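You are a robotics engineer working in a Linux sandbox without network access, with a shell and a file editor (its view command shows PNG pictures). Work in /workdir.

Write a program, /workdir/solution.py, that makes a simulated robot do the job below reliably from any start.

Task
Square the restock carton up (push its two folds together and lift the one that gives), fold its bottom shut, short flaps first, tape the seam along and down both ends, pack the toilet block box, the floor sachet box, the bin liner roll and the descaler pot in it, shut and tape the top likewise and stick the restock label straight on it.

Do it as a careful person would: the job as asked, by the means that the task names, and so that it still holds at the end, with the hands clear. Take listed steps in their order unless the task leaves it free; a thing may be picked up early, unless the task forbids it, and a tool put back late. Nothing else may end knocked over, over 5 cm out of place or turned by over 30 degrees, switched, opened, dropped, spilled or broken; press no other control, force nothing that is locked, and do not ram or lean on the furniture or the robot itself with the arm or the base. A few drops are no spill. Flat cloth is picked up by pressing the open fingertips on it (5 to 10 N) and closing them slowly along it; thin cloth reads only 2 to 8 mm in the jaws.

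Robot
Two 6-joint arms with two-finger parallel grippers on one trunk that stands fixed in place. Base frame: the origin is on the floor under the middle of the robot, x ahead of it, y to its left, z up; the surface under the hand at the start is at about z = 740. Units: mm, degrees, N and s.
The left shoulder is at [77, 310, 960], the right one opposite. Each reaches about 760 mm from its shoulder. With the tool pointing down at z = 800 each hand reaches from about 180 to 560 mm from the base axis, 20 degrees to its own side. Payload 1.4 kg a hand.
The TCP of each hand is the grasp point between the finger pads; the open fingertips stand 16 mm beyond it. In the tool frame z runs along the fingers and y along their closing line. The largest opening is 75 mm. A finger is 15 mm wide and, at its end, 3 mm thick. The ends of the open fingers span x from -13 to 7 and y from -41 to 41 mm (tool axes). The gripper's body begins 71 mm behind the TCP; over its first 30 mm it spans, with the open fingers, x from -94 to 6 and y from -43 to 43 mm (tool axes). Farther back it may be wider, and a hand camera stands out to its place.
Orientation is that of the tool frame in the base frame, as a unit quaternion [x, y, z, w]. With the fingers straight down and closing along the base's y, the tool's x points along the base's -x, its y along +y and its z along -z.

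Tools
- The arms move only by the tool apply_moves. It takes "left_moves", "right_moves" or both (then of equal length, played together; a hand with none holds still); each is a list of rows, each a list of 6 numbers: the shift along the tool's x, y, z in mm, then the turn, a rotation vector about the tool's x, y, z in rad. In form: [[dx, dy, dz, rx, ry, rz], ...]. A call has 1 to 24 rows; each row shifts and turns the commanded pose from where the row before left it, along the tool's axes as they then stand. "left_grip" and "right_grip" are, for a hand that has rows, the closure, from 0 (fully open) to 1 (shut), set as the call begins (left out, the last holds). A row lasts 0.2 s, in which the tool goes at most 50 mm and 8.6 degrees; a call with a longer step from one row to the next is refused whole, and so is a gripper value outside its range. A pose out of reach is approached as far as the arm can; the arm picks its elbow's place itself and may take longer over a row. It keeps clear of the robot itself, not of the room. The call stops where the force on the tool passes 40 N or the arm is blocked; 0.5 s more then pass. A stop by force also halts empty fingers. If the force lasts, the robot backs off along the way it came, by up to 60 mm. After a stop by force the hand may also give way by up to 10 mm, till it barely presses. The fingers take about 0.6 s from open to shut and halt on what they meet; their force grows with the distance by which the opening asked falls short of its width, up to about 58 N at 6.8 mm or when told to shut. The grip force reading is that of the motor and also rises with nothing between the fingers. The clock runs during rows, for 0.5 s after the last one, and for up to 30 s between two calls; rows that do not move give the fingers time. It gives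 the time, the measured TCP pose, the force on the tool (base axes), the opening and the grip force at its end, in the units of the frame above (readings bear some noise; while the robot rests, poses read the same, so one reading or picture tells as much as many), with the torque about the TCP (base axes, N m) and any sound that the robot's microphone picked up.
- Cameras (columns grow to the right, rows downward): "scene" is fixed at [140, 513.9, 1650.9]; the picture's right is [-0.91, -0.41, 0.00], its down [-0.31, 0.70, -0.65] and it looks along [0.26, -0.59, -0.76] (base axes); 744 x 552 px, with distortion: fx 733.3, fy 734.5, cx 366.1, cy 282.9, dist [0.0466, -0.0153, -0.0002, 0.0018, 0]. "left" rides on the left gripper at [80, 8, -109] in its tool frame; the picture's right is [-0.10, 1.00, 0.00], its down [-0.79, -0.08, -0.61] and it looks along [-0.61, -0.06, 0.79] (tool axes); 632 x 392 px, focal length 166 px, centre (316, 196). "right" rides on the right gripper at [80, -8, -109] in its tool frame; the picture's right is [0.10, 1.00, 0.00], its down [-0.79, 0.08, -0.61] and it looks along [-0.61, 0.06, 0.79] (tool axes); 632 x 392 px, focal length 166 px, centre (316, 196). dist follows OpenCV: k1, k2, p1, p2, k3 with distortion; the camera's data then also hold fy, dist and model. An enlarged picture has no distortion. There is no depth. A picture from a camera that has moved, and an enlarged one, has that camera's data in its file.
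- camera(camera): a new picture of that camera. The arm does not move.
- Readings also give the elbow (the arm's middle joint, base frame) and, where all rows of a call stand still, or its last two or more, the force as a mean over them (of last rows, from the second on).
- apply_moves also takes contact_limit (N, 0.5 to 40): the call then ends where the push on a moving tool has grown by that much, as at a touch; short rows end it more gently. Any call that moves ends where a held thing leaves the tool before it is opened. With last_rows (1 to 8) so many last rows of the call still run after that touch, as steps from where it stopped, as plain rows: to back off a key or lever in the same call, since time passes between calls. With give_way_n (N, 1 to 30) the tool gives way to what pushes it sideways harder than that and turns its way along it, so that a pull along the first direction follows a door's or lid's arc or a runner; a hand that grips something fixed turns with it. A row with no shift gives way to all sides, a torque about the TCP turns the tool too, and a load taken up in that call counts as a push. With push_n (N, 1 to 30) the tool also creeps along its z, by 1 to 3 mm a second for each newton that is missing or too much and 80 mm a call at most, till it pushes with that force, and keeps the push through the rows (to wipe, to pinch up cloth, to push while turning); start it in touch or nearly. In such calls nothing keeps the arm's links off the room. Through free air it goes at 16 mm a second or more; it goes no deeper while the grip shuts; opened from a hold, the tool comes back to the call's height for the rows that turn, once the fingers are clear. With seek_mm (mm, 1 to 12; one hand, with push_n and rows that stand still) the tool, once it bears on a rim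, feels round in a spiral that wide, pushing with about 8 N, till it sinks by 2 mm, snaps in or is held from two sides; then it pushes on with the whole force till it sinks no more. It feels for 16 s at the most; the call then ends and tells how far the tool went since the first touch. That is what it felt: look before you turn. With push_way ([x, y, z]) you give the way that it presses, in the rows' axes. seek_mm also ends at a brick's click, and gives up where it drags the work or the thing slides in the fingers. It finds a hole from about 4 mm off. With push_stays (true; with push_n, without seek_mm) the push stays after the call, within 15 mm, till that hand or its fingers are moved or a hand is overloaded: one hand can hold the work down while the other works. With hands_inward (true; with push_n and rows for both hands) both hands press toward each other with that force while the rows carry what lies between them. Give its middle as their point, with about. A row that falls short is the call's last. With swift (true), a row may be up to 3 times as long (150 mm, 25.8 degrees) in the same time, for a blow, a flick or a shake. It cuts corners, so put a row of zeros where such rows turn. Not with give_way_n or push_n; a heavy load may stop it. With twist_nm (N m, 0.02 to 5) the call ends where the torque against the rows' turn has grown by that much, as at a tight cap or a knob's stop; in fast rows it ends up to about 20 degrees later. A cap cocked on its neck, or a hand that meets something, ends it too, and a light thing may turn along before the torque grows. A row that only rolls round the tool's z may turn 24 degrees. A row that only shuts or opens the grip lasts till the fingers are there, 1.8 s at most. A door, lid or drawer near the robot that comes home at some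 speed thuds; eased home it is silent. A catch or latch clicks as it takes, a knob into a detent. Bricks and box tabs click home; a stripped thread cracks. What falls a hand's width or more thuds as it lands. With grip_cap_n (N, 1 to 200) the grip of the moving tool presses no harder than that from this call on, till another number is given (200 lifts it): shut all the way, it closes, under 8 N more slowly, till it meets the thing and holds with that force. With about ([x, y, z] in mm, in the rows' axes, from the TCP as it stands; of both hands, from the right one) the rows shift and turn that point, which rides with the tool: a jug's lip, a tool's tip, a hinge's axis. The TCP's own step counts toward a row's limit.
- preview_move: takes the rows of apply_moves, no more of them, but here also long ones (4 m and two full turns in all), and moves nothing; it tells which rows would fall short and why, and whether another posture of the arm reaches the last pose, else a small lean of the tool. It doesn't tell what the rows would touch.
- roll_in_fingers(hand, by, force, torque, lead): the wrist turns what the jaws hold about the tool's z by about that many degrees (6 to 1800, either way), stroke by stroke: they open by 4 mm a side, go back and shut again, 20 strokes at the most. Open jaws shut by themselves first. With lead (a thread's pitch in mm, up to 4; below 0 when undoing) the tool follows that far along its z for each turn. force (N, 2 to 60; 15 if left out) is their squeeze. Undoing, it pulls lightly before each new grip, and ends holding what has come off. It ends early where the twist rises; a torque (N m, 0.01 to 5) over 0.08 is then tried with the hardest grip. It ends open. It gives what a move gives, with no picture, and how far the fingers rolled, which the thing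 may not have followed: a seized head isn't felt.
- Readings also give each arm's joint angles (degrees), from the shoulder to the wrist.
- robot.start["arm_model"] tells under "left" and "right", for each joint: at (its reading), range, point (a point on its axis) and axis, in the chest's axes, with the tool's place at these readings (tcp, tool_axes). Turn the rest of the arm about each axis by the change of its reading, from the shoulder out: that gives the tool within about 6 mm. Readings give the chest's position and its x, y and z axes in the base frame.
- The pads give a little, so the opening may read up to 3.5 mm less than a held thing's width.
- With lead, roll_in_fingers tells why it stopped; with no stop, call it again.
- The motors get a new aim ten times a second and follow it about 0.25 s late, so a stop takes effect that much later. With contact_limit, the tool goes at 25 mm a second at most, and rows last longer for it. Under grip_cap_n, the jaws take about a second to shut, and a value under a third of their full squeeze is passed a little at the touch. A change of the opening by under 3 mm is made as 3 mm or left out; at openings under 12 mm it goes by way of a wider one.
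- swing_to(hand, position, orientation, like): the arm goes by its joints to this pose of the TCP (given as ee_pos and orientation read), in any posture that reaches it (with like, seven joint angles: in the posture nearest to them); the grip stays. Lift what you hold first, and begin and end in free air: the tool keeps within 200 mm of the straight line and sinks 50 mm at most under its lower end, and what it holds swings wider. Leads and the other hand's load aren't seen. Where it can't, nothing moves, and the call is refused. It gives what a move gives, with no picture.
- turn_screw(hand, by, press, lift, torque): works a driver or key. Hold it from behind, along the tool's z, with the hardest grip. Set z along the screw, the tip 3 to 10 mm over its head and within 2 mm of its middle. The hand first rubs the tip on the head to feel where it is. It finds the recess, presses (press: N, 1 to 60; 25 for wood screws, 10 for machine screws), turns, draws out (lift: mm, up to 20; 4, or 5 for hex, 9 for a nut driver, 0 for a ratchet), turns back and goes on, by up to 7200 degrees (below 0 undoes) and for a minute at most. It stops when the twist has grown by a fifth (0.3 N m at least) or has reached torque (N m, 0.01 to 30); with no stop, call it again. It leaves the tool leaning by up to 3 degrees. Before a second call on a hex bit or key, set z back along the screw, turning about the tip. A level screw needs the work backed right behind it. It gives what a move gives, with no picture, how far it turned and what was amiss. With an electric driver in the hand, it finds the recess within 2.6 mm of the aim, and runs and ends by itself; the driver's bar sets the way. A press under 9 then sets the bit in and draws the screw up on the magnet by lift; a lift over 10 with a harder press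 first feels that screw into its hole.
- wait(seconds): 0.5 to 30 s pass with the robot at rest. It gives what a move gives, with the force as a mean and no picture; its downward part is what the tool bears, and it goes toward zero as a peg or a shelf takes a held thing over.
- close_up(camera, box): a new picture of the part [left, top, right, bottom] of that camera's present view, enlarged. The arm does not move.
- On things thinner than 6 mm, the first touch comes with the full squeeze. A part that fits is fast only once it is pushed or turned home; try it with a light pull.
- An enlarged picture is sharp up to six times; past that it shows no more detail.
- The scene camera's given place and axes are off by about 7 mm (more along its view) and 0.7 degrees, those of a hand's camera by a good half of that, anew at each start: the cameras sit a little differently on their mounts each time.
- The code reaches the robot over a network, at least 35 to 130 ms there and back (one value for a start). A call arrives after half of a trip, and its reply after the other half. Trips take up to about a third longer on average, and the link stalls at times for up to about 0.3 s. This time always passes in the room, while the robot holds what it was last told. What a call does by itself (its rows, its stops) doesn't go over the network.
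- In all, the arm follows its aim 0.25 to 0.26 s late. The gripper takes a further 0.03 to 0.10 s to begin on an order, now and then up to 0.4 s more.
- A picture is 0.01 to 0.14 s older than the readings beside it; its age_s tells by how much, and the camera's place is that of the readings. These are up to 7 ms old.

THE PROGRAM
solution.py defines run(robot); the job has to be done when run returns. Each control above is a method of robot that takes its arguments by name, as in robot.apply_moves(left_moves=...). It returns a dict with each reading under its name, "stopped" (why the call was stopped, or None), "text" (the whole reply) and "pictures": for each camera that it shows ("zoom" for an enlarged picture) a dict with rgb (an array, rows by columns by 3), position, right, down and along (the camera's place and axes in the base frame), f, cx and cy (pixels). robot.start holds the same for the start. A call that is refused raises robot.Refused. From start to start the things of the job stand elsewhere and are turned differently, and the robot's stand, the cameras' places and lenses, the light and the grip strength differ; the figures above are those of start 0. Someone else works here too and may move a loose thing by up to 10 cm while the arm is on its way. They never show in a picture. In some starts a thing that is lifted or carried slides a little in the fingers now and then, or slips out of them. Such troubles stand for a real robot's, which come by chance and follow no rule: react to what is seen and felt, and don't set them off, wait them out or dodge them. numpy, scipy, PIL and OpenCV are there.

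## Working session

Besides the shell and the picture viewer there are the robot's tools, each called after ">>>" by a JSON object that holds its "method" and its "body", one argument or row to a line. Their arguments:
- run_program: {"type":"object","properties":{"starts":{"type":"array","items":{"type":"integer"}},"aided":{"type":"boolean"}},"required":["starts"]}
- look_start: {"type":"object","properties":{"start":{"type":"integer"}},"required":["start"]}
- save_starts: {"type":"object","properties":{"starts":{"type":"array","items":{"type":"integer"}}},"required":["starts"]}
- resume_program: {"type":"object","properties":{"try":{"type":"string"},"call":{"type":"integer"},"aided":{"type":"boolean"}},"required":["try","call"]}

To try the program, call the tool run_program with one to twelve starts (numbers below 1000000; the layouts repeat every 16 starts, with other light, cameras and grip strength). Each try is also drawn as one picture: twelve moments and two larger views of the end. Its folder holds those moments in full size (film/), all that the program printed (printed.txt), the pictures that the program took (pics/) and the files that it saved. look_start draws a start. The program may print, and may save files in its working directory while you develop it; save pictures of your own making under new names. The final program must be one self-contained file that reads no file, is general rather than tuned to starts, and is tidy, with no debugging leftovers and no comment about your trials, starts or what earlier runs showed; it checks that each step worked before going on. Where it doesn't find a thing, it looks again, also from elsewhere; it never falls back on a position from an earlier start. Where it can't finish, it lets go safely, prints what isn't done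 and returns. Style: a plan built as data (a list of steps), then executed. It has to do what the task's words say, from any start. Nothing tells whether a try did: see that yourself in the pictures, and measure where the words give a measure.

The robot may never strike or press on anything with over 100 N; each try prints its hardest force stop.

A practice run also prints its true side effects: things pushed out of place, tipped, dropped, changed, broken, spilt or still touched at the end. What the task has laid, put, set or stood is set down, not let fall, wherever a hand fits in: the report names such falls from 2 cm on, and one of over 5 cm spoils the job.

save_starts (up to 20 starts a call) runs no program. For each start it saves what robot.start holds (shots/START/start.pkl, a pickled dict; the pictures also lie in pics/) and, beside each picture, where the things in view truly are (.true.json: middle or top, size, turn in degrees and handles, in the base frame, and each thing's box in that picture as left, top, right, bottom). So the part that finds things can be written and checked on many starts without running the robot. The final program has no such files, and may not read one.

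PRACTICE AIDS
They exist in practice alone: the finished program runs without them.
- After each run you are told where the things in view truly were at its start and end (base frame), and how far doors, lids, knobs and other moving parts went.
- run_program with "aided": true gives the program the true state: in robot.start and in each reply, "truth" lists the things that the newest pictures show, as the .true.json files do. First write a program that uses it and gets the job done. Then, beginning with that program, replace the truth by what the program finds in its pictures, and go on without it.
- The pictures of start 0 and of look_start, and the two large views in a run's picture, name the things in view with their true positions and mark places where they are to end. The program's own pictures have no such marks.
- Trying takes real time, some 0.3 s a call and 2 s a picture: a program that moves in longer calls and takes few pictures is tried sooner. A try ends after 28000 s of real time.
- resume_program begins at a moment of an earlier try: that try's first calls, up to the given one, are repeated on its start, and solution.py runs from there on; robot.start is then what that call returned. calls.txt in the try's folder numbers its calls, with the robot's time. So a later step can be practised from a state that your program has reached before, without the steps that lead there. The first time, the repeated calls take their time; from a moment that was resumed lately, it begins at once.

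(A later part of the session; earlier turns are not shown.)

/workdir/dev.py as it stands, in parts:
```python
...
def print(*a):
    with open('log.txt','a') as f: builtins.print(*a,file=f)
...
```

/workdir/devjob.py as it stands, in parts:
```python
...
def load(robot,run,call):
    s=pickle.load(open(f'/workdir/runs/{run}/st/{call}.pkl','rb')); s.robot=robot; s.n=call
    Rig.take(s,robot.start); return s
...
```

```bash
cd /workdir && cat devjob.py ghost.py dry.py last.sh solution.py p2.py p4.py lay.py vis.py; ls runs | tail -40
```

```text
import sys,pickle,builtins,traceback,os
from job import *
np.set_printoptions(precision=1,suppress=True,linewidth=200)
def log(*a):
    with open('log.txt','a') as f: builtins.print(*[round(float(v),2) if isinstance(v,(float,np.floating)) else v for v in a],file=f)
OFF0={'left':np.array([-.65,.2,.6,1.85,-2.05,-4.75]),'right':np.array([.1,.05,-.45,-4.85,.35,-1.6])}
BASE0={'left':np.array([10.3,-1,3.2]),'right':np.array([-20.5,1.9,1.])}
PIV={'left top':(120,0,46.5),'right top':(-120,0,46.5),'back top':(0,85,51),'front top':(0,-85,51),'left bottom':(120,0,-46.5),'right bottom':(-120,0,-46.5),'back bottom':(0,85,-51),'front bottom':(0,-85,-51)}
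def kabsch(A,B):
    A,B=np.array(A,float),np.array(B,float); R=Rotation.align_vectors(B-B.mean(0),A-A.mean(0))[0].as_matrix(); return pose(B.mean(0),R,A.mean(0))
class Dev(Job):
    n=0; t=0; truth={}; last=None
    def __getstate__(s): return {k:v for k,v in s.__dict__.items() if k not in('robot','last')}
    def note(s,*a): log('  ',*a)
    def take(s,r):
        super().take(r); s.last=r; s.t=r.get('time_s',s.t)
        if r.get('pictures'): s.truth={}
        s.truth={**s.truth,**{t['name']:t for t in r.get('truth',[])}}
        if hasattr(s,'started'): s.n+=1
        extra=[l for l in r.get('text','').split('\n') if l and not l.startswith(('time_s','chest','left_','right_','left joints','right joints','stops so far','Camera','camera','The picture','zoom'))]
        if extra and not r.get('pictures'): log('  >>',s.n,s.t,str(extra)[:300])
        return r
    def mark(s,tag=''):
        os.makedirs('st',exist_ok=True); pickle.dump(s,open(f'st/{s.n}.pkl','wb'))
        if tag: log('== mark',s.n,tag)
    def zoom_at(s,c,X,size):
        from vis import proj
        if c=='scene': p=s.scene; Wd,Hd=744,552
        else:
            a=getattr(s,c); k=a.side; T=a.now; R=T[:3,:3]; Wd,Hd=632,392
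            p=dict(position=T[:3,3]+R@[80,8*k,-109],right=R@[-.098*k,.995,0],down=R@[-.79,-.078*k,-.608],along=R@[-.605,-.06*k,.794],f=166,cx=316,cy=196)
        u,v=proj(p,np.array(X,float)); z=(np.array(X)-p['position'])@p['along']
        if not np.isfinite(u): u,v,z=316,196,1
        w=min(p['f']*size/z,Wd); hh=w*Hd/Wd
        u=np.clip(u,w/2,Wd-w/2); v=np.clip(v,hh/2,Hd-hh/2)
        return s.take(s.robot.close_up(camera=c,box=[int(b) for b in (u-w/2,v-hh/2,u+w/2,v+hh/2)]))
    def true_box(s):
        A,B=[],[]
        for k,p in PIV.items():
            t=s.truth.get(f'restock carton {k} flap')
            if t: A.append(p); B.append(t['pivot'])
        return kabsch(A,B) if len(A)>=3 else None
    def roller(s,row): Tape(s).L(str(tuple(round(float(v),1) for v in row)))
    def upright(s):
        T=s.true_box()
        if T is not None:
            x=T[:3,0]*np.sign(T[:3,0]@s.box[:3,0]); s.box=pose(T[:3,3],axes(UP,x))
    def watch(s,tag,size=650,at=None,cam='scene'):
        s.zoom_at(cam,s.box[:3,3]+[0,0,40] if at is None else at,size)
        log(f'{tag} #{s.n} t{s.t:.0f}',*[f'| {a.name[0]} {a.tip.round()} err {(a.tip-place(a.aim,TIP)).round()} F{a.force.round()} w{a.width:.0f}' for a in s.arms])
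        T=s.true_box(); ang={n[15:].replace(' flap','').replace(' wall','W').replace(' bottom','B').replace(' top','T').replace('ront','').replace('ack','').replace('eft','').replace('ight',''):round(t['now']) for n,t in s.truth.items() if n.startswith('restock carton') and 'now' in t}
        log('     ',*(() if T is None else (T[:3,3].round(),'hd',round(heading(T[:3,0])),'z',(T[:3,2]*100).round())),' '.join(f'{k}{v}' for k,v in sorted(ang.items())),[k for k in s.truth if 'tape' in k and 'gun' not in k] or '')
        s.mark()
def load(robot,run,call):
    s=pickle.load(open(f'/workdir/runs/{run}/st/{call}.pkl','rb')); s.robot=robot; s.n=call
    Rig.take(s,robot.start); return s
def fresh(robot):
    s=Dev(robot); s.started=True
    for a in s.arms: a.offset,a.base=OFF0[a.name],BASE0[a.name]; s.rest(a)
    s.scene={k:np.array(v) if isinstance(v,list) else v for k,v in robot.start['pictures']['scene'].items() if k!='rgb'}
    return s
def guard(f):
    def run(robot):
        try: f(robot)
        except Exception: log(traceback.format_exc()[-900:])
    return run
def true_gun(j):
    t=j.truth.get('red tape gun')
    return t and (t['centre'],t['yaw'],t['tilt'],t['handles'],t['size'])
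class Tape:
    def __init__(s,j): s.j=j; s.u=j.box[:3,0]
    def P(s,x,z,g,y=0): return shifted(gun_pose(s.j.box,x,z,g),y*s.j.box[:3,1])@s.j.grip
    def L(s,tag):
        j=s.j; R=j.right; G=np.linalg.inv(j.box)@R.now@np.linalg.inv(j.grip); A=np.linalg.inv(j.box)@R.aim@np.linalg.inv(j.grip)
        log(tag,f'#{j.n} roller',G[:3,3]-[0,0,53],'err',G[:3,3]-A[:3,3],'gam',round(np.degrees(np.arctan2(-G[2,0],G[0,0]))),'tilt',(G[:3,2][[0,2]]*57.3),'F',R.force@j.box[:3,:3],'w',R.width,'L',place(np.linalg.inv(j.box),j.left.tip)); j.mark()
    def go(s,x,z,g,fu,fz,hold=15,y=0,**k):
        j=s.j; j.move({j.right:s.P(x,z,g,y),j.left:j.left.aim},{j.right:fu*s.u+fz*UP,j.left:-hold*UP-.8*fu*s.u},**{'mm':6,**k}); s.L(f'{x},{z}')
    def inspect(s,away=True):
        j=s.j; R=j.right; u=s.u
        if away:
            j.move({R:R.now,j.left:j.left.aim},{R:NONE,j.left:-15*UP}); s.L('slack')
            j.go(R,shifted(R.now,40*UP),mm=10); s.L('lift')
            j.go(R,s.P(-260,80,90),mm=20); s.L('back')
        h,t,r=grid(np.arange(60,141,20),np.arange(50,100,10),np.arange(-90,91,30)); Rs=leaning(h,t,r)
        look=Rs@[-.605,.06,.794]; c=place(j.box,[-120,0,30])
        T=pose(c-260*look,Rs,[80,-8,-109])
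        T=j.best(R,T[:,None],[j.shape()+[j.left.body()]],R.hand(),'look',-4*np.abs(look@unit(u-.5*UP)-1))[0]
        j.travel(R,T,j.room()+j.shape()); j.watch('wall',400,c,cam='right')
"""kinematic ghost of the Job, for planning studies"""
import sys,numpy as np,builtins
sys.path.insert(0,'/workdir')
from job import *
np.set_printoptions(precision=1,suppress=True,linewidth=200)
class Rb:
    start={}
class Ghost(Job):
    def __init__(s,things=()):
        s.left,s.right=s.arms=Arm('left'),Arm('right'); s.things=dict(things); s.goods={}; s.scores=[]; s.last={'text':'snap'}; s.loud=False
        for a in s.arms: a.read=a.joints(pose([300,330*a.side,1000],leaning(0,15,0)))[0]; a.width=40; s.rest(a)
        s.upper=s.lower=(0,0,0,0)
    def note(s,*a):
        if 'score' in a: s.scores.append((a[0],a[1][0],round(float(a[a.index('score')+1]),2)))
        if s.loud: print('  ',*a)
    def watch(s,*a,**k): pass
    roller=watch
    def move(s,tracks,push=None,width=None,**k):
        for a,t in tracks.items():
            t=np.reshape(t,(-1,4,4)); q,room=a.joints(t)
            if room.min()<3: s.scores.append(('LOW',a.name[0],round(float(room.min()),1)))
            a.aim=t[-1]; a.read=q[-1]-a.offset
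            if width and a in width: a.width=width[a] if 'grip_cap_n' not in k else 47
"""kinematic dry run of a resumed solution.py: no physics, prints planner notes"""
import sys,os,numpy as np
sys.path.insert(0,'/workdir')
import devjob,core,builtins
devjob.log=lambda *a: builtins.print(*[round(float(v),2) if isinstance(v,(float,np.floating)) else v for v in a])
def move(s,tracks,push=None,width=None,**k):
    for a,t in tracks.items():
        t=np.reshape(t,(-1,4,4)); q,room=a.joints(t)
        if room.min()<0: print('   LOW ROOM',a.name,room.min().round(1),q[room.argmin()])
        a.aim=t[-1]; a.read=q[-1]-a.offset
        if width and a in width: a.width=width[a] if 'grip_cap_n' not in k else 47
    s.last={'text':''}
core.Rig.move=move
devjob.Dev.watch=lambda s,*a,**k: print(a[0])
devjob.Dev.mark=lambda s,*a,**k: None
devjob.Dev.true_box=lambda s: None
devjob.Dev.zoom_at=lambda s,*a,**k: None
devjob.Dev.roller=lambda s,*a: None
devjob.Dev.take=lambda s,r: setattr(s,'last',{'text':''})
class R:
    start={}
    class Refused(Exception): pass
    def __getattr__(s,n): return lambda **k:{'stopped':None,'text':''}
import solution
solution.log=devjob.log
solution.run(R())
#!/bin/bash
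# show log of the newest run and montage its zooms
d=$(ls -d /workdir/runs/* | tail -1); echo $d; cat $d/log.txt 2>/dev/null | cut -c1-${W:-260}; tail -5 $d/printed.txt
cd /workdir; python3 - "$d" "$@" <<'P'
import sys,glob
from vis import *
fs=sorted(glob.glob(sys.argv[1]+'/pics/*zoom.png'))
a=sys.argv[2:]
cols=int(a[0]) if a else 4; sc=float(a[1]) if len(a)>1 else .6
if len(a)>2: fs=fs[-int(a[2]):]
if fs:
    ims=[]
    for f in fs:
        i=np.array(Image.open(f).convert('RGB')); cv2.putText(i,f.split('/')[-1][:3],(5,30),0,1,(0,255,255),2); ims.append(i)
    mont(ims,cols,'v/a.png',sc)
P
import sys; sys.path.insert(0,'/workdir')
from devjob import *
@guard
def run(robot):
    j=Dev(robot); j.started=True; T={}
    take=j.take
    def tk(r):
        for t in r.get('truth',[]): T.setdefault(t['name'],[]).append(t)
        return take(r)
    j.take=tk
    views=j.survey(); log('t',j.t)
    pickle.dump((j.arms,views,T),open('survey.pkl','wb'))
    log(calibrate(j.arms,views))
    for a in j.arms: log(np.round(a.offset,2).tolist(),a.base,step(np.eye(4),a.lens)*[1,1,1,57,57,57])
import pickle,sys,warnings
warnings.simplefilter('ignore')
from devjob import *
from vis import mont
def tpose(T,n):
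    if n=='flat':
        t=T['restock carton back wall'][0]; y=T['restock carton inside'][0]['yaw']; return pose(np.array(t['centre']),spin(UP,y+180.),[-170,0,0])
    t=T[n][0]
    if 'gun' in n: return pose(np.array(t['handles'][0]),spin(UP,t['yaw']),HANDLE)
    return pose(np.array(t['centre']),spin(UP,t['yaw']))
if __name__=='__main__':
  ims=[]
  for L in (2,6,13):
    arms,views,T=pickle.load(open(f'sv/{L}.pkl','rb'))
    for n,z,c,hs in (('toilet block box',780,0,70),('floor sachet box',776,0,70),('bin liner roll',765,0,70),('descaler pot',781,0,70),('restock label',815,0,100),('red tape gun',790,-140,175),('flat',750,-85,233)):
        P=tpose(T,n); P[2,3]=z; y,x=np.mgrid[hs:-hs:280j,-hs:hs:280j]; S=place(P,np.dstack([x+c,y,0*x]).reshape(-1,3)).reshape(280,280,3); st=[]
        for v in views:
            im,m=v.drape(S,v.rgb,v.open); steep=unit(v.T[:3,3]-S)[...,2]
            st.append(np.where(((m>0)&(steep>.5))[...,None],im.astype(np.float32),np.nan))
        ims.append(np.nan_to_num(np.nanmedian(st,0)).astype(np.uint8))
  mont(ims,7,'v/a.png',1)
from p2 import *
import time
H={'label':815,'tape gun':769,'flat carton':742,'leaflet':872.6,**{n:740+g.size[2]/2 for n,g in GOODS.items()}}
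TN={'label':'restock label','tape gun':'red tape gun','flat carton':'flat','leaflet':'carton leaflet'}
SE={'label':((660,50),(180,260),-100,80),'tape gun':((500,-600),(330,220),0,70),'flat carton':((440,-150),(180,220),85,70),'leaflet':((680,-300),(240,280),-100,50)}
for L in map(int,sys.argv[1:]):
    arms,views,T=pickle.load(open(f'sv/{L}.pkl','rb'))
    for a in arms: a.tint=table_tint([v for v in views if v.arm is a])
    o=f"{L} "
    for n,m in MODELS.items():
        c,reach,yaw,sw=SE.get(n,((460,130),(280,300),0,{'bin liner roll':90,'descaler pot':0}.get(n,180)))
        t=time.time(); P,sh=m.fit(views[::2] if n in GOODS else views,pose([*c,H[n]],spin(UP,yaw)),reach,sw); o+=f"|{n[:3]} {sh[0]*100:.0f} {sh[1]*100:.0f} "
        if TN.get(n,n) in T or n=='flat carton':
            Q=tpose(T,TN.get(n,n)); o+=f'{(P-Q)[0,3]:.0f},{(P-Q)[1,3]:.0f},{wrap(heading(P[:3,0])-heading(Q[:3,0]),180 if "roll" in n else 360)*("pot" not in n):.0f}'
        else: o+=f'at {P[:2,3]} {heading(P[:3,0]):.0f}'
    print(o,flush=True)
import json,glob
def truth(s):
    T={}
    for f in glob.glob(f'/workdir/shots/{s}/pics/*.true.json'):
        d=json.load(open(f))
        for t in (d if isinstance(d,list) else d['things']): T[t['name']]=t
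    for n in list(T):
        if n.endswith('tape gun'): T['red tape gun']=T[n]
    return T
if __name__=='__main__':
  for s in range(16):
    T=truth(s)
    print(s,*[f"{n.split()[-2][:3]+n.split()[-1][:3]}:{int(T[n]['centre'][0])},{int(T[n]['centre'][1])},{int(T[n]['yaw'])}" for n in ['restock carton','red tape gun','restock label','toilet block box','floor sachet box','bin liner roll','descaler pot'] if n in T])
import numpy as np, cv2, json, pickle
from PIL import Image
def loadpic(path):
    d=json.load(open(path.replace('.png','.json')))
    p={k:(np.array(v,float) if isinstance(v,list) else v) for k,v in d.items()}
    p['rgb']=np.array(Image.open(path).convert('RGB'))
    return p
def proj(p,X):
    X=np.asarray(X,float)-p['position']
    z=X@p['along']; z=np.where(z>1,z,np.nan)
    x=X@p['right']/z; y=X@p['down']/z
    if p.get('dist') is not None:
        k1,k2,p1,p2,k3=p['dist'][:5]; r2=x*x+y*y
        r2=np.where(r2<1.5,r2,np.nan)
        g=1+k1*r2+k2*r2*r2+k3*r2**3
        x,y=x*g+2*p1*x*y+p2*(r2+2*x*x), y*g+p1*(r2+2*y*y)+2*p2*x*y
    return np.stack([p['f']*x+p['cx'],p.get('fy',p['f'])*y+p['cy']],-1)
def ortho(p,x0,x1,y0,y1,z,res):
    xs=np.arange(x1,x0,-res); ys=np.arange(y1,y0,-res)
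    X=np.stack(np.broadcast_arrays(xs[:,None],ys[None,:],z),-1)
    uv=np.nan_to_num(proj(p,X),nan=-10).astype(np.float32)
    return cv2.remap(p['rgb'],uv[...,0],uv[...,1],cv2.INTER_LINEAR)
def mont(ims,cols,out,scale=1):
    ims=[np.array(Image.open(i).convert('RGB')) if isinstance(i,str) else i for i in ims]
    if scale!=1: ims=[cv2.resize(i,None,fx=scale,fy=scale,interpolation=cv2.INTER_AREA) for i in ims]
    h=max(i.shape[0] for i in ims); w=max(i.shape[1] for i in ims)
    rows=-(-len(ims)//cols)
    W=np.zeros((rows*h,cols*w,3),np.uint8)
    for k,i in enumerate(ims): W[k//cols*h:k//cols*h+i.shape[0],k%cols*w:k%cols*w+i.shape[1]]=i
    Image.fromarray(W).save(out)
029_start0
030_start0
031_start0
032_start0
033_start0
034_start0
035_start0
036_start0
037_start0
038_start0
039_start0
040_start0
041_start0
042_start0
043_start0
044_start0
045_start0
046_start0
047_start0
048_start0
049_start0
050_start0
051_start0
051_start5
052_start16
052_start17
052_start18
052_start19
052_start20
052_start21
052_start22
052_start23
053_start24
053_start25
053_start26
053_start27
053_start28
053_start29
053_start30
053_start31
```

View /workdir/start0/pics/000_scene.png

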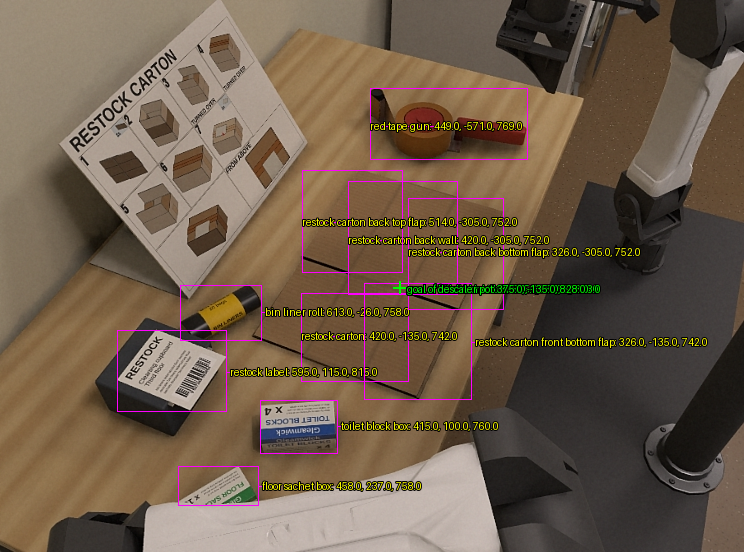

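```bash
cd /workdir && ls runs/018_start0 runs/015_start0; cat dev.py | sed -n 1,123p; for r in 013 014 015 016 017 018; do echo "#### $r"; cat runs/${r}_start0/solution.py 2>/dev/null; done | cut -c1-240
```

```text
runs/015_start0:
calls.txt
film
film.png
log.txt
pics
printed.txt
solution.py
state.pkl

runs/018_start0:
calls.txt
film
film.png
log.txt
pics
printed.txt
solution.py
state.pkl
import numpy as np, pickle, time
from kin import *
np.set_printoptions(precision=1,suppress=True,linewidth=200)
import builtins
def print(*a):
    with open('log.txt','a') as f: builtins.print(*a,file=f)
OFF0={'left':np.array([-.65,.2,.6,1.85,-2.05,-4.75]),'right':np.array([.1,.05,-.45,-4.85,.35,-1.6])}
import kin
BASE0={'left':np.array([10.3,-1,3.2]),'right':np.array([-20.5,1.9,1.])}
def fk(h,q):
    T=kin.fk(h,q); T[:3,3]+=BASE0[h]; return T
def ik(h,T):
    T=np.array(T); T[...,:3,3]-=BASE0[h]; return kin.ik(h,T)
FRIC=np.array([.26,.72,.5,.45,.45,.35])
KJ=np.array([80,80,80,11.5,11.5,11.])
def bend(h,q,F,at=(-1,0,13)):
    if not np.any(F): return 0
    R=kin.fk(h,q)[:3,:3]
    return np.degrees(kin.jac(h,q).T@np.r_[F,np.cross(R@at,F)/1000]/KJ)
class Rig:
    def __init__(s,robot,prev=None,off=OFF0):
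        s.push={h:np.zeros(3) for h in SIDE}; s.at={h:np.array([-1,0,13.]) for h in SIDE}; s.load={h:(0,np.zeros(3)) for h in SIDE}; s.off=off; s.raw={}; s.lead={h:np.zeros(6) for h in SIDE}; s.hist={}
        s.r=robot; s.meas={}; s.q={}; s.F={}; s.M={}; s.w={}; s.truth={}; s.log=[]; s.n=-1; s.t=0
        s.take(robot.start)
        if len(s.meas)<2: s.take(robot.wait(seconds=.5))
        s.cmd={h:s.meas[h].copy() for h in SIDE}
        s.sent={h:s.raw[h].copy() for h in SIDE}
        if prev:
            d=pickle.load(open(prev[0]+'/state.pkl','rb')); s.scene=d['scene']; k=max(n for n in d['hist'] if n<=prev[1])
            s.cmd,s.sent,s.lead,s.push=d['hist'][k][:4]; s.at,s.load=(d['hist'][k]+(s.at,s.load))[4:6]; s.n=prev[1]+s.n; s.hist={n:v for n,v in d['hist'].items() if n<=k}
        else: s.scene=robot.start['pictures']['scene']
    def mark(s): s.hist[s.n]=(dict(s.cmd),dict(s.sent),dict(s.lead),dict(s.push),dict(s.at),dict(s.load)); s.save()
    def take(s,r):
        s.n+=1; s.last=r; s.t=r.get('time_s',s.t)
        for h in SIDE:
            if h+'_ee_pos' in r:
                s.raw[h]=pose(r[h+'_ee_pos'],Rot.from_quat(r[h+'_orientation']).as_matrix())
                s.q[h]=kin.ik(h,s.raw[h])[0]+s.off[h]; s.meas[h]=fk(h,s.q[h])
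                s.F[h]=np.array(r.get(h+'_mean force',r[h+'_contact_force'])); s.M[h]=np.array(r[h+'_ft_torque']); s.w[h]=r[h+'_gripper_width']
        if r.get('pictures'): s.truth={}
        for t in r.get('truth',[]): s.truth[t['name']]=t
        return r
    def rep(s,tag='',hs=SIDE):
        for h in hs:
            m,c=s.meas[h],s.cmd[h]
            print(f'{tag} #{s.n} {h[0]} tip',tipof(m).round(),'m-c',(tipof(m)-tipof(c)).round(),'F',s.F[h].round(),'w',s.w[h])
    def path(s,paths,step=32,turn=6,grip={},quiet=False,push={},**kw):
        """paths: hand -> list of poses (same length); linear between"""
        hs=list(paths); cur={h:s.cmd[h] for h in hs}; pts={h:[] for h in hs}
        for k in range(len(paths[hs[0]])):
            n=1
            for h in hs:
                d,a=gap(cur[h],paths[h][k]); n=max(n,int(np.ceil(d/step)),int(np.ceil(a/turn)),int(np.ceil(np.linalg.norm(push.get(h,s.push[h])-s.push[h])/2/len(paths[h]))))
            for h in hs:
                pts[h]+=[interp(cur[h],paths[h][k],(i+1)/n) for i in range(n)]; cur[h]=paths[h][k]
        for h in hs:
            q,m=ik(h,np.array(pts[h]))
            q=q-s.off[h]; m=np.minimum(m.clip(None,0)*(q[:,2]+s.off[h][2]<14),np.minimum(q-LO,HI-q).min(1)-.5)
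            if m.min()<0:
                print('UNREACH',h,m.argmin(),len(m),m.min(),q[m.argmin()])
                if m.min()<-3: raise SystemExit
        N=len(pts[hs[0]]); fs={h:np.linspace(s.push[h],push.get(h,s.push[h]),N+1)[1:] for h in hs}
        seq=[{h:(s.sent[h],s.cmd[h],s.lead[h],s.push[h]) for h in hs}]; qp={h:ik(h,s.cmd[h])[0] for h in hs}
        for i in range(N):
            e={}
            for h in hs:
                T,F=pts[h][i],fs[h][i]; q=ik(h,T)[0]; ld=np.clip(seq[-1][h][2]+2*(q-qp[h]),-FRIC,FRIC); qp[h]=q
                e[h]=(kin.fk(h,np.clip(q-s.off[h]+ld+bend(h,q,F,s.at[h])+bend(h,q,UP*s.load[h][0],s.load[h][1]),LO+.3,HI-.3)),T,ld,F)
            p=seq[-1]; n=int(max(np.ceil(max(np.divide(gap(p[h][0],e[h][0]),(48,8.3)))) for h in hs))
            seq+=[{h:(interp(p[h][0],e[h][0],k/n),*e[h][1:]) for h in hs} for k in range(1,n)]+[e]
        for i in range(0,len(seq)-1,24):
            a=dict(kw); part=seq[i:i+25]
            for h in hs:
                a[h+'_moves']=[row(A[h][0],B[h][0]) for A,B in zip(part,part[1:])]
                if h in grip: a[h+'_grip']=grip[h]
                s.sent[h],s.cmd[h],s.lead[h],s.push[h]=part[-1][h]
            r=s.take(s.r.apply_moves(**a))
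            extra=[l for l in r['text'].split('\n') if not l.startswith(('time_s','chest','left_','right_','left joints','right joints','stops so far'))]
            if extra and not quiet: print('  >>',s.t,extra)
            s.log.append(dict(t=s.t,cmd={h:s.cmd[h].copy() for h in SIDE},meas=dict(s.meas),q=dict(s.q),F=dict(s.F),M=dict(s.M),hs=hs))
            if r['stopped']:
                for h in hs: s.cmd[h]=s.meas[h].copy(); s.sent[h]=s.raw[h].copy(); s.lead[h]=np.zeros(6); s.push[h]=np.zeros(3)
                s.mark(); return False
            s.mark()
        return True
    def go(s,h,T,grip=None,**kw):
        return s.path({h:T if isinstance(T,list) else [T]},grip={} if grip is None else {h:grip},**kw)
    def shift(s,h,d,**kw):
        T=s.cmd[h].copy(); T[:3,3]+=d; return s.go(h,T,**kw)
    def grip(s,h,g,**kw): return s.go(h,[s.cmd[h]]*1,grip=g,**kw)
    def swing(s,h,T):
        q=ik(h,T)[0]
        r=s.take(s.r.swing_to(hand=h,position=T[:3,3].tolist(),orientation=Rot.from_matrix(T[:3,:3]).as_quat().tolist(),like=np.insert(q,2,0).tolist()))
        s.cmd[h]=T.copy()
        if r['stopped']: print('  STOP',r['stopped'])
    def cam(s,c): return s.take(s.r.camera(camera=c))['pictures'][c]
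    def zoom(s,c,box): return s.take(s.r.close_up(camera=c,box=[int(b) for b in box]))['pictures']['zoom']
    def zoom_at(s,c,X,size):
        """close-up about world point X spanning size mm"""
        from vis import proj
        if c=='scene':
            p=s.scene; Wd,Hd=744,552
        else:
            p=s.handcam(c); Wd,Hd=632,392
        u,v=proj(p,np.array(X,float)); z=(np.array(X)-p['position'])@p['along']
        w=min(p['f']*size/z,Wd); hh=w*Hd/Wd
        u=np.clip(u,w/2,Wd-w/2); v=np.clip(v,hh/2,Hd-hh/2)
        return s.zoom(c,[u-w/2,v-hh/2,u+w/2,v+hh/2])
    def handcam(s,h):
        k=SIDE[h]; T=s.meas[h]; R=T[:3,:3]
        return dict(position=T[:3,3]+R@[80,8*k,-109],right=R@[-.098*k,.995,0],down=R@[-.79,-.078*k,-.608],along=R@[-.605,-.06*k,.794],f=166,cx=316,cy=196)
    def carton(s,tag=''):
        print(tag,'   ',*[f'{k}:{v}' for k,v in sorted({n.replace('restock carton','').strip().replace(' flap','').replace(' wall','W').replace(' bottom','B').replace(' top','T'):(round(t['now']) if 'now' in t else [int(v) for v in (*t['centre'],t['yaw'],t['tilt'])]) for n,t in s.truth.items() if n.startswith('restock carton') and 'inside' not in n}.items())])
    def save(s,name='state.pkl'): pickle.dump(dict(hist=s.hist,log=s.log,truth=s.truth,scene={k:v for k,v in s.scene.items() if k!='rgb'}),open(name,'wb'))
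    def settle(s,h,T,n=2):
        for i in range(n):
            C=s.cmd[h].copy(); m=s.meas[h]; C[:3,3]+=T[:3,3]-m[:3,3]; C[:3,:3]=T[:3,:3]@m[:3,:3].T@C[:3,:3]
            s.go(h,C)
def tip(p,R): return pose(np.asarray(p,float)-R@[-1,0,15],R)
def tipof(T): return T[:3,3]+T[:3,:3]@[-1,0,15]
def jpath(h,A,B,n=12):
    qa,qb=ik(h,A)[0],ik(h,B)[0]
    return [fk(h,qa+(qb-qa)*t) for t in np.linspace(0,1,n+1)[1:-1]]+[B]
#### 013
import sys; sys.path.insert(0,'/workdir')
from dev import *
def run(robot):
    g=Rig(robot,('/workdir/runs/012_start0',26)); C=np.array([420,-170,820.])
    RL=frame([0.25,-.45,-.8],[-1,0,0]); RR=frame([0.25,.35,-.85],[-1,0,0])
    A=np.array([420,-11,744.])
    def P(a): return np.array([423,-251-173*np.cos(np.radians(a)),746+173*np.sin(np.radians(a))])
    for a0,a1,F in ((7,20,10),(20,45,6),(45,70,5),(70,90,5),(90,100,5)):
        u=unit(A-P(a1))
        g.path({'left':[g.cmd['left']]*6,'right':[tip(P(a),RR) for a in np.linspace(a0,a1,7)[1:]]},push={'left':np.array([0,-F*u[1],-2]),'right':F*u})
        g.rep(f'arc{a1}'); g.zoom_at('scene',C,600); g.carton()
    g.shift('right',[0,-100,20],step=15,push={'right':np.zeros(3)});g.zoom_at('scene',C,600); g.carton()
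    g.take(g.r.wait(seconds=10));g.zoom_at('scene',C,600); g.carton()
#### 014
import sys; sys.path.insert(0,'/workdir')
from dev import *
def run(robot):
    g=Rig(robot,('/workdir/runs/013_start0',32)); C=np.array([420,-120,820.]); Z=np.zeros(3)
    RL=frame([0.25,-.45,-.8],[-1,0,0]); RR=frame([0.25,.35,-.85],[-1,0,0])
    def P(a,r=173): return np.array([423,-251-r*np.cos(np.radians(a)),746+r*np.sin(np.radians(a))])
    def see(t): g.rep(t,['right']); g.zoom_at('scene',C,700); g.carton()
    g.go('right',[tip(P(a),RR) for a in (75,80,85)],push={'right':np.array([0,1,-3.])}); see('85')
    RL2=frame([0.45,-.55,-.7],[-1,0,0])
    g.go('left',[tip([420,10,760],RL),tip([400,30,880],RL),tip([300,150,960],RL2)],push={'left':Z}); see('left away')
    for top in (125,140,155):
        g.go('right',[tip(P(a),RR) for a in np.arange(90,top+1,5)],push={'right':np.array([0,0,-1.])}); see(f'over {top}')
        g.go('right',[tip(P(a),RR) for a in np.arange(top,84,-5)],push={'right':Z}); see(f'back')
        g.go('right',[tip(P(70),RR)]); see(f'back70')
        g.go('right',[tip(P(85),RR)])
#### 015
import sys; sys.path.insert(0,'/workdir')
from dev import *
def run(robot):
    g=Rig(robot,('/workdir/runs/013_start0',40)); C=np.array([400,-140,820.]); Z=np.zeros(3)
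    RL=frame([0.25,-.45,-.8],[-1,0,0]); RR=frame([0.25,.35,-.85],[-1,0,0])
    B=-252
    def P(a,r=170): return np.array([423,B-r*np.cos(np.radians(a))+12,744+r*np.sin(np.radians(a))-2])
    def see(t,hs=['right']): g.rep(t,hs); g.zoom_at('scene',C,600); g.carton()
    g.go('right',[tip([420,-410,900],RR),tip([423,-410,848],RR)],grip=.47,step=15)
    g.go('right',[tip(P(36),RR)],step=6,push={'right':np.array([0,2,-1.])}); see('V')
    g.go('right',[tip(P(a),RR) for a in np.arange(40,91,5)],push={'right':np.array([0,2,-3.])}); see('90')
    g.go('right',[tip(P(90),RR)],push={'right':np.array([0,1,-12.])}); see('press')
    g.go('left',[tip([420,15,760],RL),tip([400,40,880],RL)],push={'left':Z}); see('left away')
    H=np.array([423-46.5,-14,0.])
    def F(a,r=60,z=800,off=8):
        d=hdg(180+a); n=hdg(90+a)
        return H+r*d+off*n+[0,0,z]
    def RH(head): return rot(UP,head)@frame([np.cos(.3),0,-np.sin(.3)],[0,0,1.]*1)
    R1=down(-50,65,0)
    R2=down(-20,70,0)
    g.go('left',[tip([330,60,860],R1),tip(F(-10,z=830),R1)])
    see('ready',['left'])
    for top in (45,90,120):
        g.go('left',[tip(F(a,z=830),R1 if a<60 else R2) for a in np.arange(0,top+1,15)],step=20); see(f'fold {top}',['left'])
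        g.go('left',[tip(F(a,z=830),R1 if a<60 else R2) for a in np.arange(top,-11,-15)],step=20); see(f'back',['left'])
#### 016
import sys; sys.path.insert(0,'/workdir')
from dev import *
def run(robot):
    g=Rig(robot,('/workdir/runs/015_start0',49)); C=np.array([400,-140,820.]); Z=np.zeros(3)
    def see(t,hs=['right']): g.rep(t,hs); g.zoom_at('scene',C,600); g.carton()
    g.shift('right',[0,-14,0])
    H=np.array([424-46.5,-24,0.])
    def F(a,r=60,z=835,off=7):
        return H+r*hdg(180+a)+off*hdg(90+a)+[0,0,z]
    def RH(a): return down(np.interp(a,[0,60,120,160],[-40,-25,-5,15]),78,np.interp(a,[0,90],[-85,-85]))
    print(ik('left',tip(F(0),RH(0))),RH(0),ik('left',tip(F(150),RH(150))))
    g.go('left',[tip([330,70,900],down(-50,55,-40)),tip(F(-25),RH(0))])
    see('ready',['left'])
    for top in (45,90,120,150):
        g.go('left',[tip(F(a),RH(a)) for a in np.arange(0,top+1,15)],step=20); see(f'fold {top}',['left'])
        g.go('left',[tip(F(a),RH(a)) for a in np.arange(top,-16,-15)],step=20); see(f'back',['left'])
    g.shift('right',[0,-10,30],push={'right':Z}); see('released')
#### 017
import sys; sys.path.insert(0,'/workdir')
from dev import *
def run(robot):
    g=Rig(robot,('/workdir/runs/015_start0',49)); C=np.array([400,-100,820.]); Z=np.zeros(3)
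    RR=frame([0.25,.35,-.85],[-1,0,0])
    def see(t,hs=['right']): g.rep(t,hs); g.zoom_at('scene',C,700); g.carton()
    g.go('left',[tip([350,200,950],down(-20,20))])
    B=-264
    def P(a,r=170): return np.array([423,B-r*np.cos(np.radians(a))+10,744+r*np.sin(np.radians(a))-2])
    for top in (125,145,158):
        g.go('right',[tip(P(a),RR) for a in np.arange(100,top+1,3)],push={'right':np.array([0,0,-4.])}); see(f'over {top}')
        g.go('right',[tip(P(a),RR) for a in np.arange(top,89,-5)]); see(f'back')
        g.go('right',[tip(P(80)+[0,-5,25],RR)],push={'right':Z}); see(f'free')
        w=g.truth['restock carton left wall']['now']; B=g.truth['restock carton']['centre'][1]-120
        if w<88:
            g.go('right',[tip(P(w)+[0,-25,35],RR),tip(P(w)+[0,-10,5],RR),tip(P(w),RR)],step=15)
            g.go('right',[tip(P(a),RR) for a in np.arange(w,100,3)],push={'right':np.array([0,0,-8.])}); see('again')
#### 018
import sys; sys.path.insert(0,'/workdir')
from dev import *
def run(robot):
    g=Rig(robot,('/workdir/runs/017_start0',53)); C=np.array([400,-100,820.]); Z=np.zeros(3)
    RR=frame([0.25,.35,-.85],[-1,0,0])
    def see(t,hs=['right']): g.rep(t,hs); g.zoom_at('scene',C,700); g.carton()
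    B=-264
    def P(a,r=170): return np.array([423,B-r*np.cos(np.radians(a))+10,744+r*np.sin(np.radians(a))-2])
    for top in (140,):
        g.go('right',[tip(P(a),RR) for a in np.arange(95,top+1,3)],push={'right':np.array([0,0,-4.])}); see(f'over {top}')
        g.go('right',[tip(P(a),RR) for a in np.arange(top,89,-5)]); see(f'back')
        g.go('right',[tip(P(90)+[0,-5,25],RR)],push={'right':Z}); see(f'free')
        g.go('right',[tip(P(70)+[0,-25,55],RR)]); see(f'free')
        for i in range(2):
            g.take(g.r.wait(seconds=10)); see('wait')
```

```bash
cd /workdir && for r in 008 009 010 011 012; do echo "#### $r"; cat runs/${r}_start0/solution.py 2>/dev/null; done | cut -c1-260; echo; cat runs/012_start0/log.txt | cut -c1-200 | tail -30; cat runs/013_start0/log.txt | cut -c1-200 | head -20
```

```text
#### 008
import sys; sys.path.insert(0,'/workdir')
from dev import *
def run(robot):
    g=Rig(robot); data=[]; h='right'
    g.go('left',jpath('left',g.cmd['left'],fk('left',[-70,0,95,80,90,0])))
    P=np.array([420,-200,900.]); v=unit(P-g.scene['position'])
    for z in (unit(np.cross(v,UP)*np.sign(np.cross(v,UP)[0])+[0,0,-.35]),unit([.4,.35,-.8])):
      q=ik(h,pose(P,frame(z,[0,0,-1])))[0]
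      for grip in (0,1):
        for r in np.linspace(-110,110,9)*(1-2*grip):
            q[5]=r; T=fk(h,q); g.go(h,jpath(h,g.cmd[h],T,6)+[T],grip=grip)
            data.append((g.meas[h].copy(),g.w[h],g.zoom_at('scene',T[:3,3]+T[:3,:3]@[-44,0,-70],420)))
    g.go(h,jpath(h,g.cmd[h],fk(h,[-70,0,95,80,90,0])))
    pickle.dump(data,open('sil.pkl','wb'))
#### 009
import sys; sys.path.insert(0,'/workdir')
from dev import *
def run(robot):
    g=Rig(robot); C=np.array([420,-170,820.])
    RL=frame([0.25,-.55,-.8],[-1,0,0]); RR=frame([0.35,.42,-.85],[-1,0,0])
    g.path({'left':[tip([400,20,900],RL),tip([420,5,770],RL)],'right':[tip([400,-450,900],RR),tip([420,-440,770],RR)]},grip={'left':1,'right':1})
    for h in SIDE:
        g.shift(h,[0,0,-60],contact_limit=6,step=10,quiet=True); g.rep('touch',[h])
    z={h:tipof(g.meas[h])[2] for h in SIDE}
    g.path({'left':[tip([420,-15,z['left']],RL)],'right':[tip([420,-420,z['right']+1],RR)]},step=8); g.rep('in')
    g.path({'right':[tip([420,-405,z['right']+2],RR)]},step=5); g.rep('in2'); g.zoom_at('scene',C,600); g.carton()
    for a0,a1 in ((2,20),(20,45),(45,70),(70,90),(90,110)):
        g.go('right',[tip([420,-255-152*np.cos(np.radians(a)),z['right']+152*np.sin(np.radians(a))],RR) for a in np.linspace(a0,a1,7)[1:]])
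        g.rep(f'arc{a1}'); g.zoom_at('scene',C,600); g.carton()
    g.shift('right',[0,-120,40],step=15);g.zoom_at('scene',C,600); g.carton()
    g.take(g.r.wait(seconds=5));g.zoom_at('scene',C,600); g.carton()
#### 010
import sys; sys.path.insert(0,'/workdir')
from dev import *
def run(robot):
    g=Rig(robot); C=np.array([420,-220,790.])
    RL=frame([0.25,-.45,-.8],[-1,0,0]); RR=frame([0.25,.35,-.85],[-1,0,0])
    g.path({'left':[tip([400,20,900],RL),tip([420,5,770],RL)],'right':[tip([400,-450,900],RR),tip([420,-440,770],RR)]},grip={'left':1,'right':1})
    g.path({'left':[tip([420,5,743],RL)],'right':[tip([420,-440,745],RR)]},step=8)
    g.path({'left':[tip([420,-12,743],RL)],'right':[tip([420,-424,745],RR)]},step=8); g.rep('in')
    for F in (8,12,16,20,24,28):
        g.path({h:[g.cmd[h]] for h in SIDE},push={'left':np.array([0,-F,-2.]),'right':np.array([0,F,0.])}); g.rep(f'F{F}')
        g.zoom_at('scene',C,600); g.carton()
#### 011
import sys; sys.path.insert(0,'/workdir')
from dev import *
def run(robot):
    g=Rig(robot,('/workdir/runs/010_start0',14)); C=np.array([420,-220,790.])
    RL=frame([0.25,-.45,-.8],[-1,0,0]); RR=frame([0.25,.35,-.85],[-1,0,0])
    for dz in (5,5,5,10,10,10):
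        g.shift('right',[0,0,dz],step=3); g.rep(f'lift')
        g.zoom_at('scene',C,600); g.carton()
#### 012
import sys; sys.path.insert(0,'/workdir')
from dev import *
def run(robot):
    g=Rig(robot); C=np.array([420,-220,790.])
    RL=frame([0.25,-.45,-.8],[-1,0,0]); RR=frame([0.25,.35,-.85],[-1,0,0])
    g.path({'left':[tip([400,20,900],RL),tip([420,5,770],RL)],'right':[tip([400,-450,900],RR),tip([420,-440,770],RR)]},grip={'left':1,'right':1})
    Z=np.zeros(3)
    for zr in (748,750,752,754):
        g.path({'left':[tip([420,5,743],RL)],'right':[tip([420,-440,zr],RR)]},step=8)
        g.path({'left':[tip([420,-12,743],RL)],'right':[tip([420,-424,zr],RR)]},step=8); g.rep(f'in {zr}')
        g.zoom_at('right',[420,-425,750],60);g.zoom_at('left',[420,-15,745],60)
        g.path({h:[g.cmd[h]] for h in SIDE},push={'left':np.array([0,-22,-2.]),'right':np.array([0,22,0.])}); g.rep(f'F')
        g.shift('right',[0,0,15],step=3); g.rep(f'lift')
        g.zoom_at('scene',C,600); g.carton()
        if g.truth['restock carton back wall']['now']<175: break
        g.shift('right',[0,0,-15],step=5)
        g.path({h:[g.cmd[h]] for h in SIDE},push={'left':Z,'right':Z})

in 748 #3 l tip [419. -10. 745.] m-c [-1.  2.  2.] F [0. 2. 2.] w 0.0
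in 748 #3 r tip [ 419. -425.  745.] m-c [-1. -1. -3.] F [ 6. -4. -3.] w 0.0
F #6 l tip [419. -17. 748.] m-c [-1. -5.  5.] F [-2. 22.  3.] w 0.0
F #6 r tip [ 419. -418.  747.] m-c [-1.  6. -1.] F [ -0. -20.  -1.] w 0.0
lift #7 l tip [419. -17. 747.] m-c [-1. -5.  4.] F [-1. 22.  4.] w 0.0
lift #7 r tip [ 424. -417.  762.] m-c [ 4.  7. -1.] F [  0. -20.  -1.] w 0.0
     :[422, -131, 746, -89, 2] backB:0 backT:0 backW:178 frontB:0 frontT:0 leftB:0 leftT:0 leftW:2 [425.0, -301.0, 762.0]
in 750 #12 l tip [421. -10. 745.] m-c [1. 2. 2.] F [-4.  5.  3.] w 0.0
in 750 #12 r tip [ 419. -425.  748.] m-c [-1. -1. -2.] F [ 6. -4. -3.] w 0.0
F #15 l tip [421. -17. 747.] m-c [ 1. -5.  4.] F [-1. 21.  6.] w 0.0
F #15 r tip [ 420. -418.  749.] m-c [-0.  6. -1.] F [ -0. -20.  -0.] w 0.0
lift #16 l tip [421. -17. 748.] m-c [ 1. -5.  5.] F [-2. 22.  3.] w 0.0
lift #16 r tip [ 424. -418.  764.] m-c [ 4.  6. -1.] F [ -2. -19.  -1.] w 0.0
     :[424, -131, 746, -88, 2] backB:0 backT:0 backW:178 frontB:0 frontT:0 leftB:0 leftT:0 leftW:2 [430.0, -300.0, 762.0]
in 752 #21 l tip [423. -11. 745.] m-c [3. 1. 2.] F [-3.  3.  3.] w 0.0
in 752 #21 r tip [ 418. -425.  750.] m-c [-2. -1. -2.] F [ 7. -6. -3.] w 0.0
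F #24 l tip [423. -17. 748.] m-c [ 3. -5.  5.] F [-2. 22.  3.] w 0.0
F #24 r tip [ 420. -418.  752.] m-c [-0.  6.  0.] F [  0. -21.  -0.] w 0.0
lift #25 l tip [423. -17. 748.] m-c [ 3. -5.  5.] F [-2. 21.  2.] w 0.0
lift #25 r tip [ 423. -417.  768.] m-c [3. 7. 1.] F [ -0. -19.  -1.] w 0.0
     :[426, -131, 742, -88, 0] backB:0 backT:0 backW:172 frontB:0 frontT:0 leftB:0 leftT:0 leftW:7 [431.0, -300.0, 767.0]
arc20 #27 l tip [422. -14. 746.] m-c [ 2. -2.  3.] F [-1. 10.  4.] w 0.0
arc20 #27 r tip [ 423. -413.  800.] m-c [-0.  1. -5.] F [ 1. -9. -2.] w 0.0
     :[426, -132, 742, -88, 0] backB:0 backW:161 frontB:0 frontT:0 leftB:0 leftT:0 leftW:18 rightB:0 [431.0, -293.0, 800.0]
arc45 #29 l tip [422. -13. 745.] m-c [ 2. -1.  2.] F [0. 7. 5.] w 0.0
arc45 #29 r tip [ 424. -372.  867.] m-c [ 1.  1. -1.] F [ 3. -7.  3.] w 0.0
     :[427, -132, 742, -88, 0] backB:0 backT:0 backW:134 frontB:0 frontT:0 leftB:0 leftT:0 leftW:45 rightB:0 [431.0, -251.0, 867.0]
arc70 #31 l tip [422. -13. 745.] m-c [ 2. -1.  2.] F [-2.  5.  4.] w 0.0
arc70 #31 r tip [ 421. -304.  908.] m-c [-2.  6. -0.] F [ 8. -7.  3.] w 0.0
     :[427, -134, 743, -88, 0] backB:0 backT:0 backW:106 frontB:0 frontT:0 leftB:0 leftT:0 leftW:73 rightB:0 [428.0, -182.0, 909.0]
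arc90 #33 l tip [422. -13. 745.] m-c [ 2. -1.  2.] F [-3.  6.  3.] w 0.0
arc90 #33 r tip [ 418. -243.  916.] m-c [-5.  8. -3.] F [ 7. -4.  2.] w 0.0
     :[426, -135, 743, -88, 1] backB:0 backW:85 frontB:0 frontT:0 leftB:0 leftT:0 leftW:95 rightB:0 rightT:0 [426.0, -121.0, 916.0]
arc100 #35 l tip [422. -13. 745.] m-c [ 2. -1.  2.] F [-2.  3.  3.] w 0.0
arc100 #35 r tip [ 414. -223.  909.] m-c [-9. -2. -7.] F [ 3. -4.  0.] w 0.0
     :[425, -153, 745, -89, 2] backB:0 backT:0 backW:70 leftB:0 leftT:0 leftW:109 rightB:0 rightT:0 rightW:109 [424.0, -102.0, 911.0]
     :[423, -143, 742, -89, 0] backB:0 backT:0 backW:142 frontB:0 frontT:0 leftB:0 leftT:0 leftW:37 rightB:0 [424.0, -278.0, 849.0]
     :[423, -144, 742, -89, 0] backB:0 backT:0 backW:143 frontB:0 frontT:0 leftB:0 leftT:0 leftW:36 rightB:0 [424.0, -281.0, 846.0]
```

```bash
cd /workdir && python3 - <<'E'
import json,glob
for f in glob.glob('shots/0/pics/*scene*.true.json'):
    d=json.load(open(f))
    for t in (d if isinstance(d,list) else d['things']):
        print({k:v for k,v in t.items() if k!='box'})
E
python3 lay.py
```

```text
{'name': 'restock carton', 'centre': [420.0, -135.0, 742.0], 'size': [240.0, 101.0, 4.0], 'yaw': -90.0, 'tilt': 0, 'foot_top_z': [740.0, 743.0]}
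{'name': 'toilet block box', 'centre': [415.0, 100.0, 760.0], 'size': [100.0, 52.0, 40.0], 'yaw': 28.0, 'tilt': 0, 'foot_top_z': [740.0, 780.0]}
{'name': 'restock carton inside', 'top': [375.0, -135.0, 828.0], 'size': [228.0, 158.0], 'yaw': -90.0}
{'name': 'floor sachet box', 'centre': [458.0, 237.0, 758.0], 'size': [85.0, 48.0, 36.0], 'yaw': 58.0, 'tilt': 0, 'foot_top_z': [740.0, 776.0]}
{'name': 'bin liner roll', 'centre': [613.0, -26.0, 758.0], 'size': [120.0, 44.0, 36.0], 'yaw': -118.0, 'tilt': 0, 'foot_top_z': [740.0, 776.0]}
{'name': 'descaler pot', 'centre': [323.0, 236.0, 760.0], 'size': [52.0, 52.0, 41.0], 'yaw': -176.0, 'tilt': 0, 'foot_top_z': [740.0, 781.0]}
{'name': 'restock label', 'centre': [595.0, 115.0, 815.0], 'size': [91.0, 114.0, 0.0], 'yaw': -90.0, 'tilt': 0, 'foot_top_z': [814.0, 816.0]}
{'name': 'restock carton back bottom flap', 'centre': [326.0, -305.0, 752.0], 'handles': [[291.0, -344.0, 752.0]], 'moves': 'turns', 'axis': [0.0, -1.0, 0.0], 'pivot': [369.0, -305.0, 752.0], 'now': 0.0, 'shut_open': [90.0, 0.0]}
{'name': 'red tape gun', 'centre': [449.0, -571.0, 769.0], 'size': [307.0, 125.0, 58.0], 'yaw': 10.0, 'tilt': 0, 'foot_top_z': [740.0, 798.0], 'handles': [[360.0, -604.0, 769.0]]}
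{'name': 'restock carton back wall', 'centre': [420.0, -305.0, 752.0], 'moves': 'turns', 'axis': [-1.0, 0.0, 0.0], 'pivot': [420.0, -425.0, 750.0], 'now': 178.0, 'shut_open': [90.0, 0.0]}
{'name': 'restock carton back top flap', 'centre': [514.0, -305.0, 752.0], 'handles': [[548.0, -305.0, 752.0]], 'moves': 'turns', 'axis': [0.0, 1.0, 0.0], 'pivot': [471.0, -305.0, 752.0], 'now': 0.0, 'shut_open': [90.0, 0.0]}
{'name': 'restock carton front bottom flap', 'centre': [326.0, -135.0, 742.0], 'handles': [[291.0, -96.0, 742.0]], 'moves': 'turns', 'axis': [0.0, 1.0, 0.0], 'pivot': [369.0, -135.0, 742.0], 'now': 0.0, 'shut_open': [90.0, 0.0]}
0 rescar:420,-135,-90 tapgun:449,-571,10 reslab:595,115,-90 blobox:415,100,28 sacbox:458,237,58 linrol:613,-26,-118 despot:323,236,-176
1 rescar:494,-76,-60 reslab:748,93,-67 blobox:417,139,-17 sacbox:554,183,84 linrol:458,308,-130 despot:576,290,150
2 rescar:373,-120,-97 reslab:579,194,-105 blobox:296,132,-75 sacbox:403,83,-142 linrol:275,302,-86 despot:372,310,21
3 rescar:445,-81,-95 reslab:610,218,-121 blobox:295,161,71 sacbox:407,116,-104 linrol:286,319,-54 despot:471,304,151
4 rescar:528,-138,-91 reslab:665,113,-91 blobox:523,133,-23 sacbox:325,-61,50 linrol:613,249,-164 despot:394,131,-111
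5 rescar:327,-169,-147 reslab:727,-107,-164 blobox:483,9,-18 sacbox:623,205,-138 linrol:642,-16,-151 despot:421,92,120
6 rescar:501,-135,-79 reslab:726,149,-87 blobox:502,60,-27 sacbox:576,195,142 linrol:429,190,-56 despot:636,92,126
7 rescar:470,-35,-90 reslab:645,215,-90 blobox:365,351,-37 sacbox:362,162,135 linrol:390,265,1 despot:559,176,116
8 rescar:486,-176,-97 reslab:725,60,-61 blobox:419,19,143 sacbox:599,65,126 linrol:377,199,-83 despot:454,117,-105
9 rescar:520,-235,-90 reslab:695,15,-90 blobox:388,-42,-91 sacbox:515,-21,132 linrol:508,161,-145 despot:609,25,66
10 rescar:452,-285,-73 reslab:647,-44,-64 blobox:355,-53,-99 sacbox:501,1,21 linrol:421,129,30 despot:617,158,140
11 reslab:749,39,-60 blobox:410,25,-13 sacbox:549,75,25 linrol:408,142,35 despot:518,255,-44
12 reslab:645,15,-90 blobox:375,-35,-2 sacbox:507,-65,15 linrol:332,86,68 despot:549,46,6
13 reslab:645,115,-90 blobox:413,52,-89 sacbox:512,168,-58 linrol:341,87,-95 despot:394,235,109
14 rescar:373,-67,-66 reslab:583,125,-106 blobox:300,134,-165 sacbox:419,158,-141 linrol:518,317,11 despot:269,247,-105
15 rescar:503,-111,-97 reslab:634,104,-73 blobox:321,54,-54 sacbox:338,255,-12 linrol:325,160,-13 despot:446,122,-168
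```

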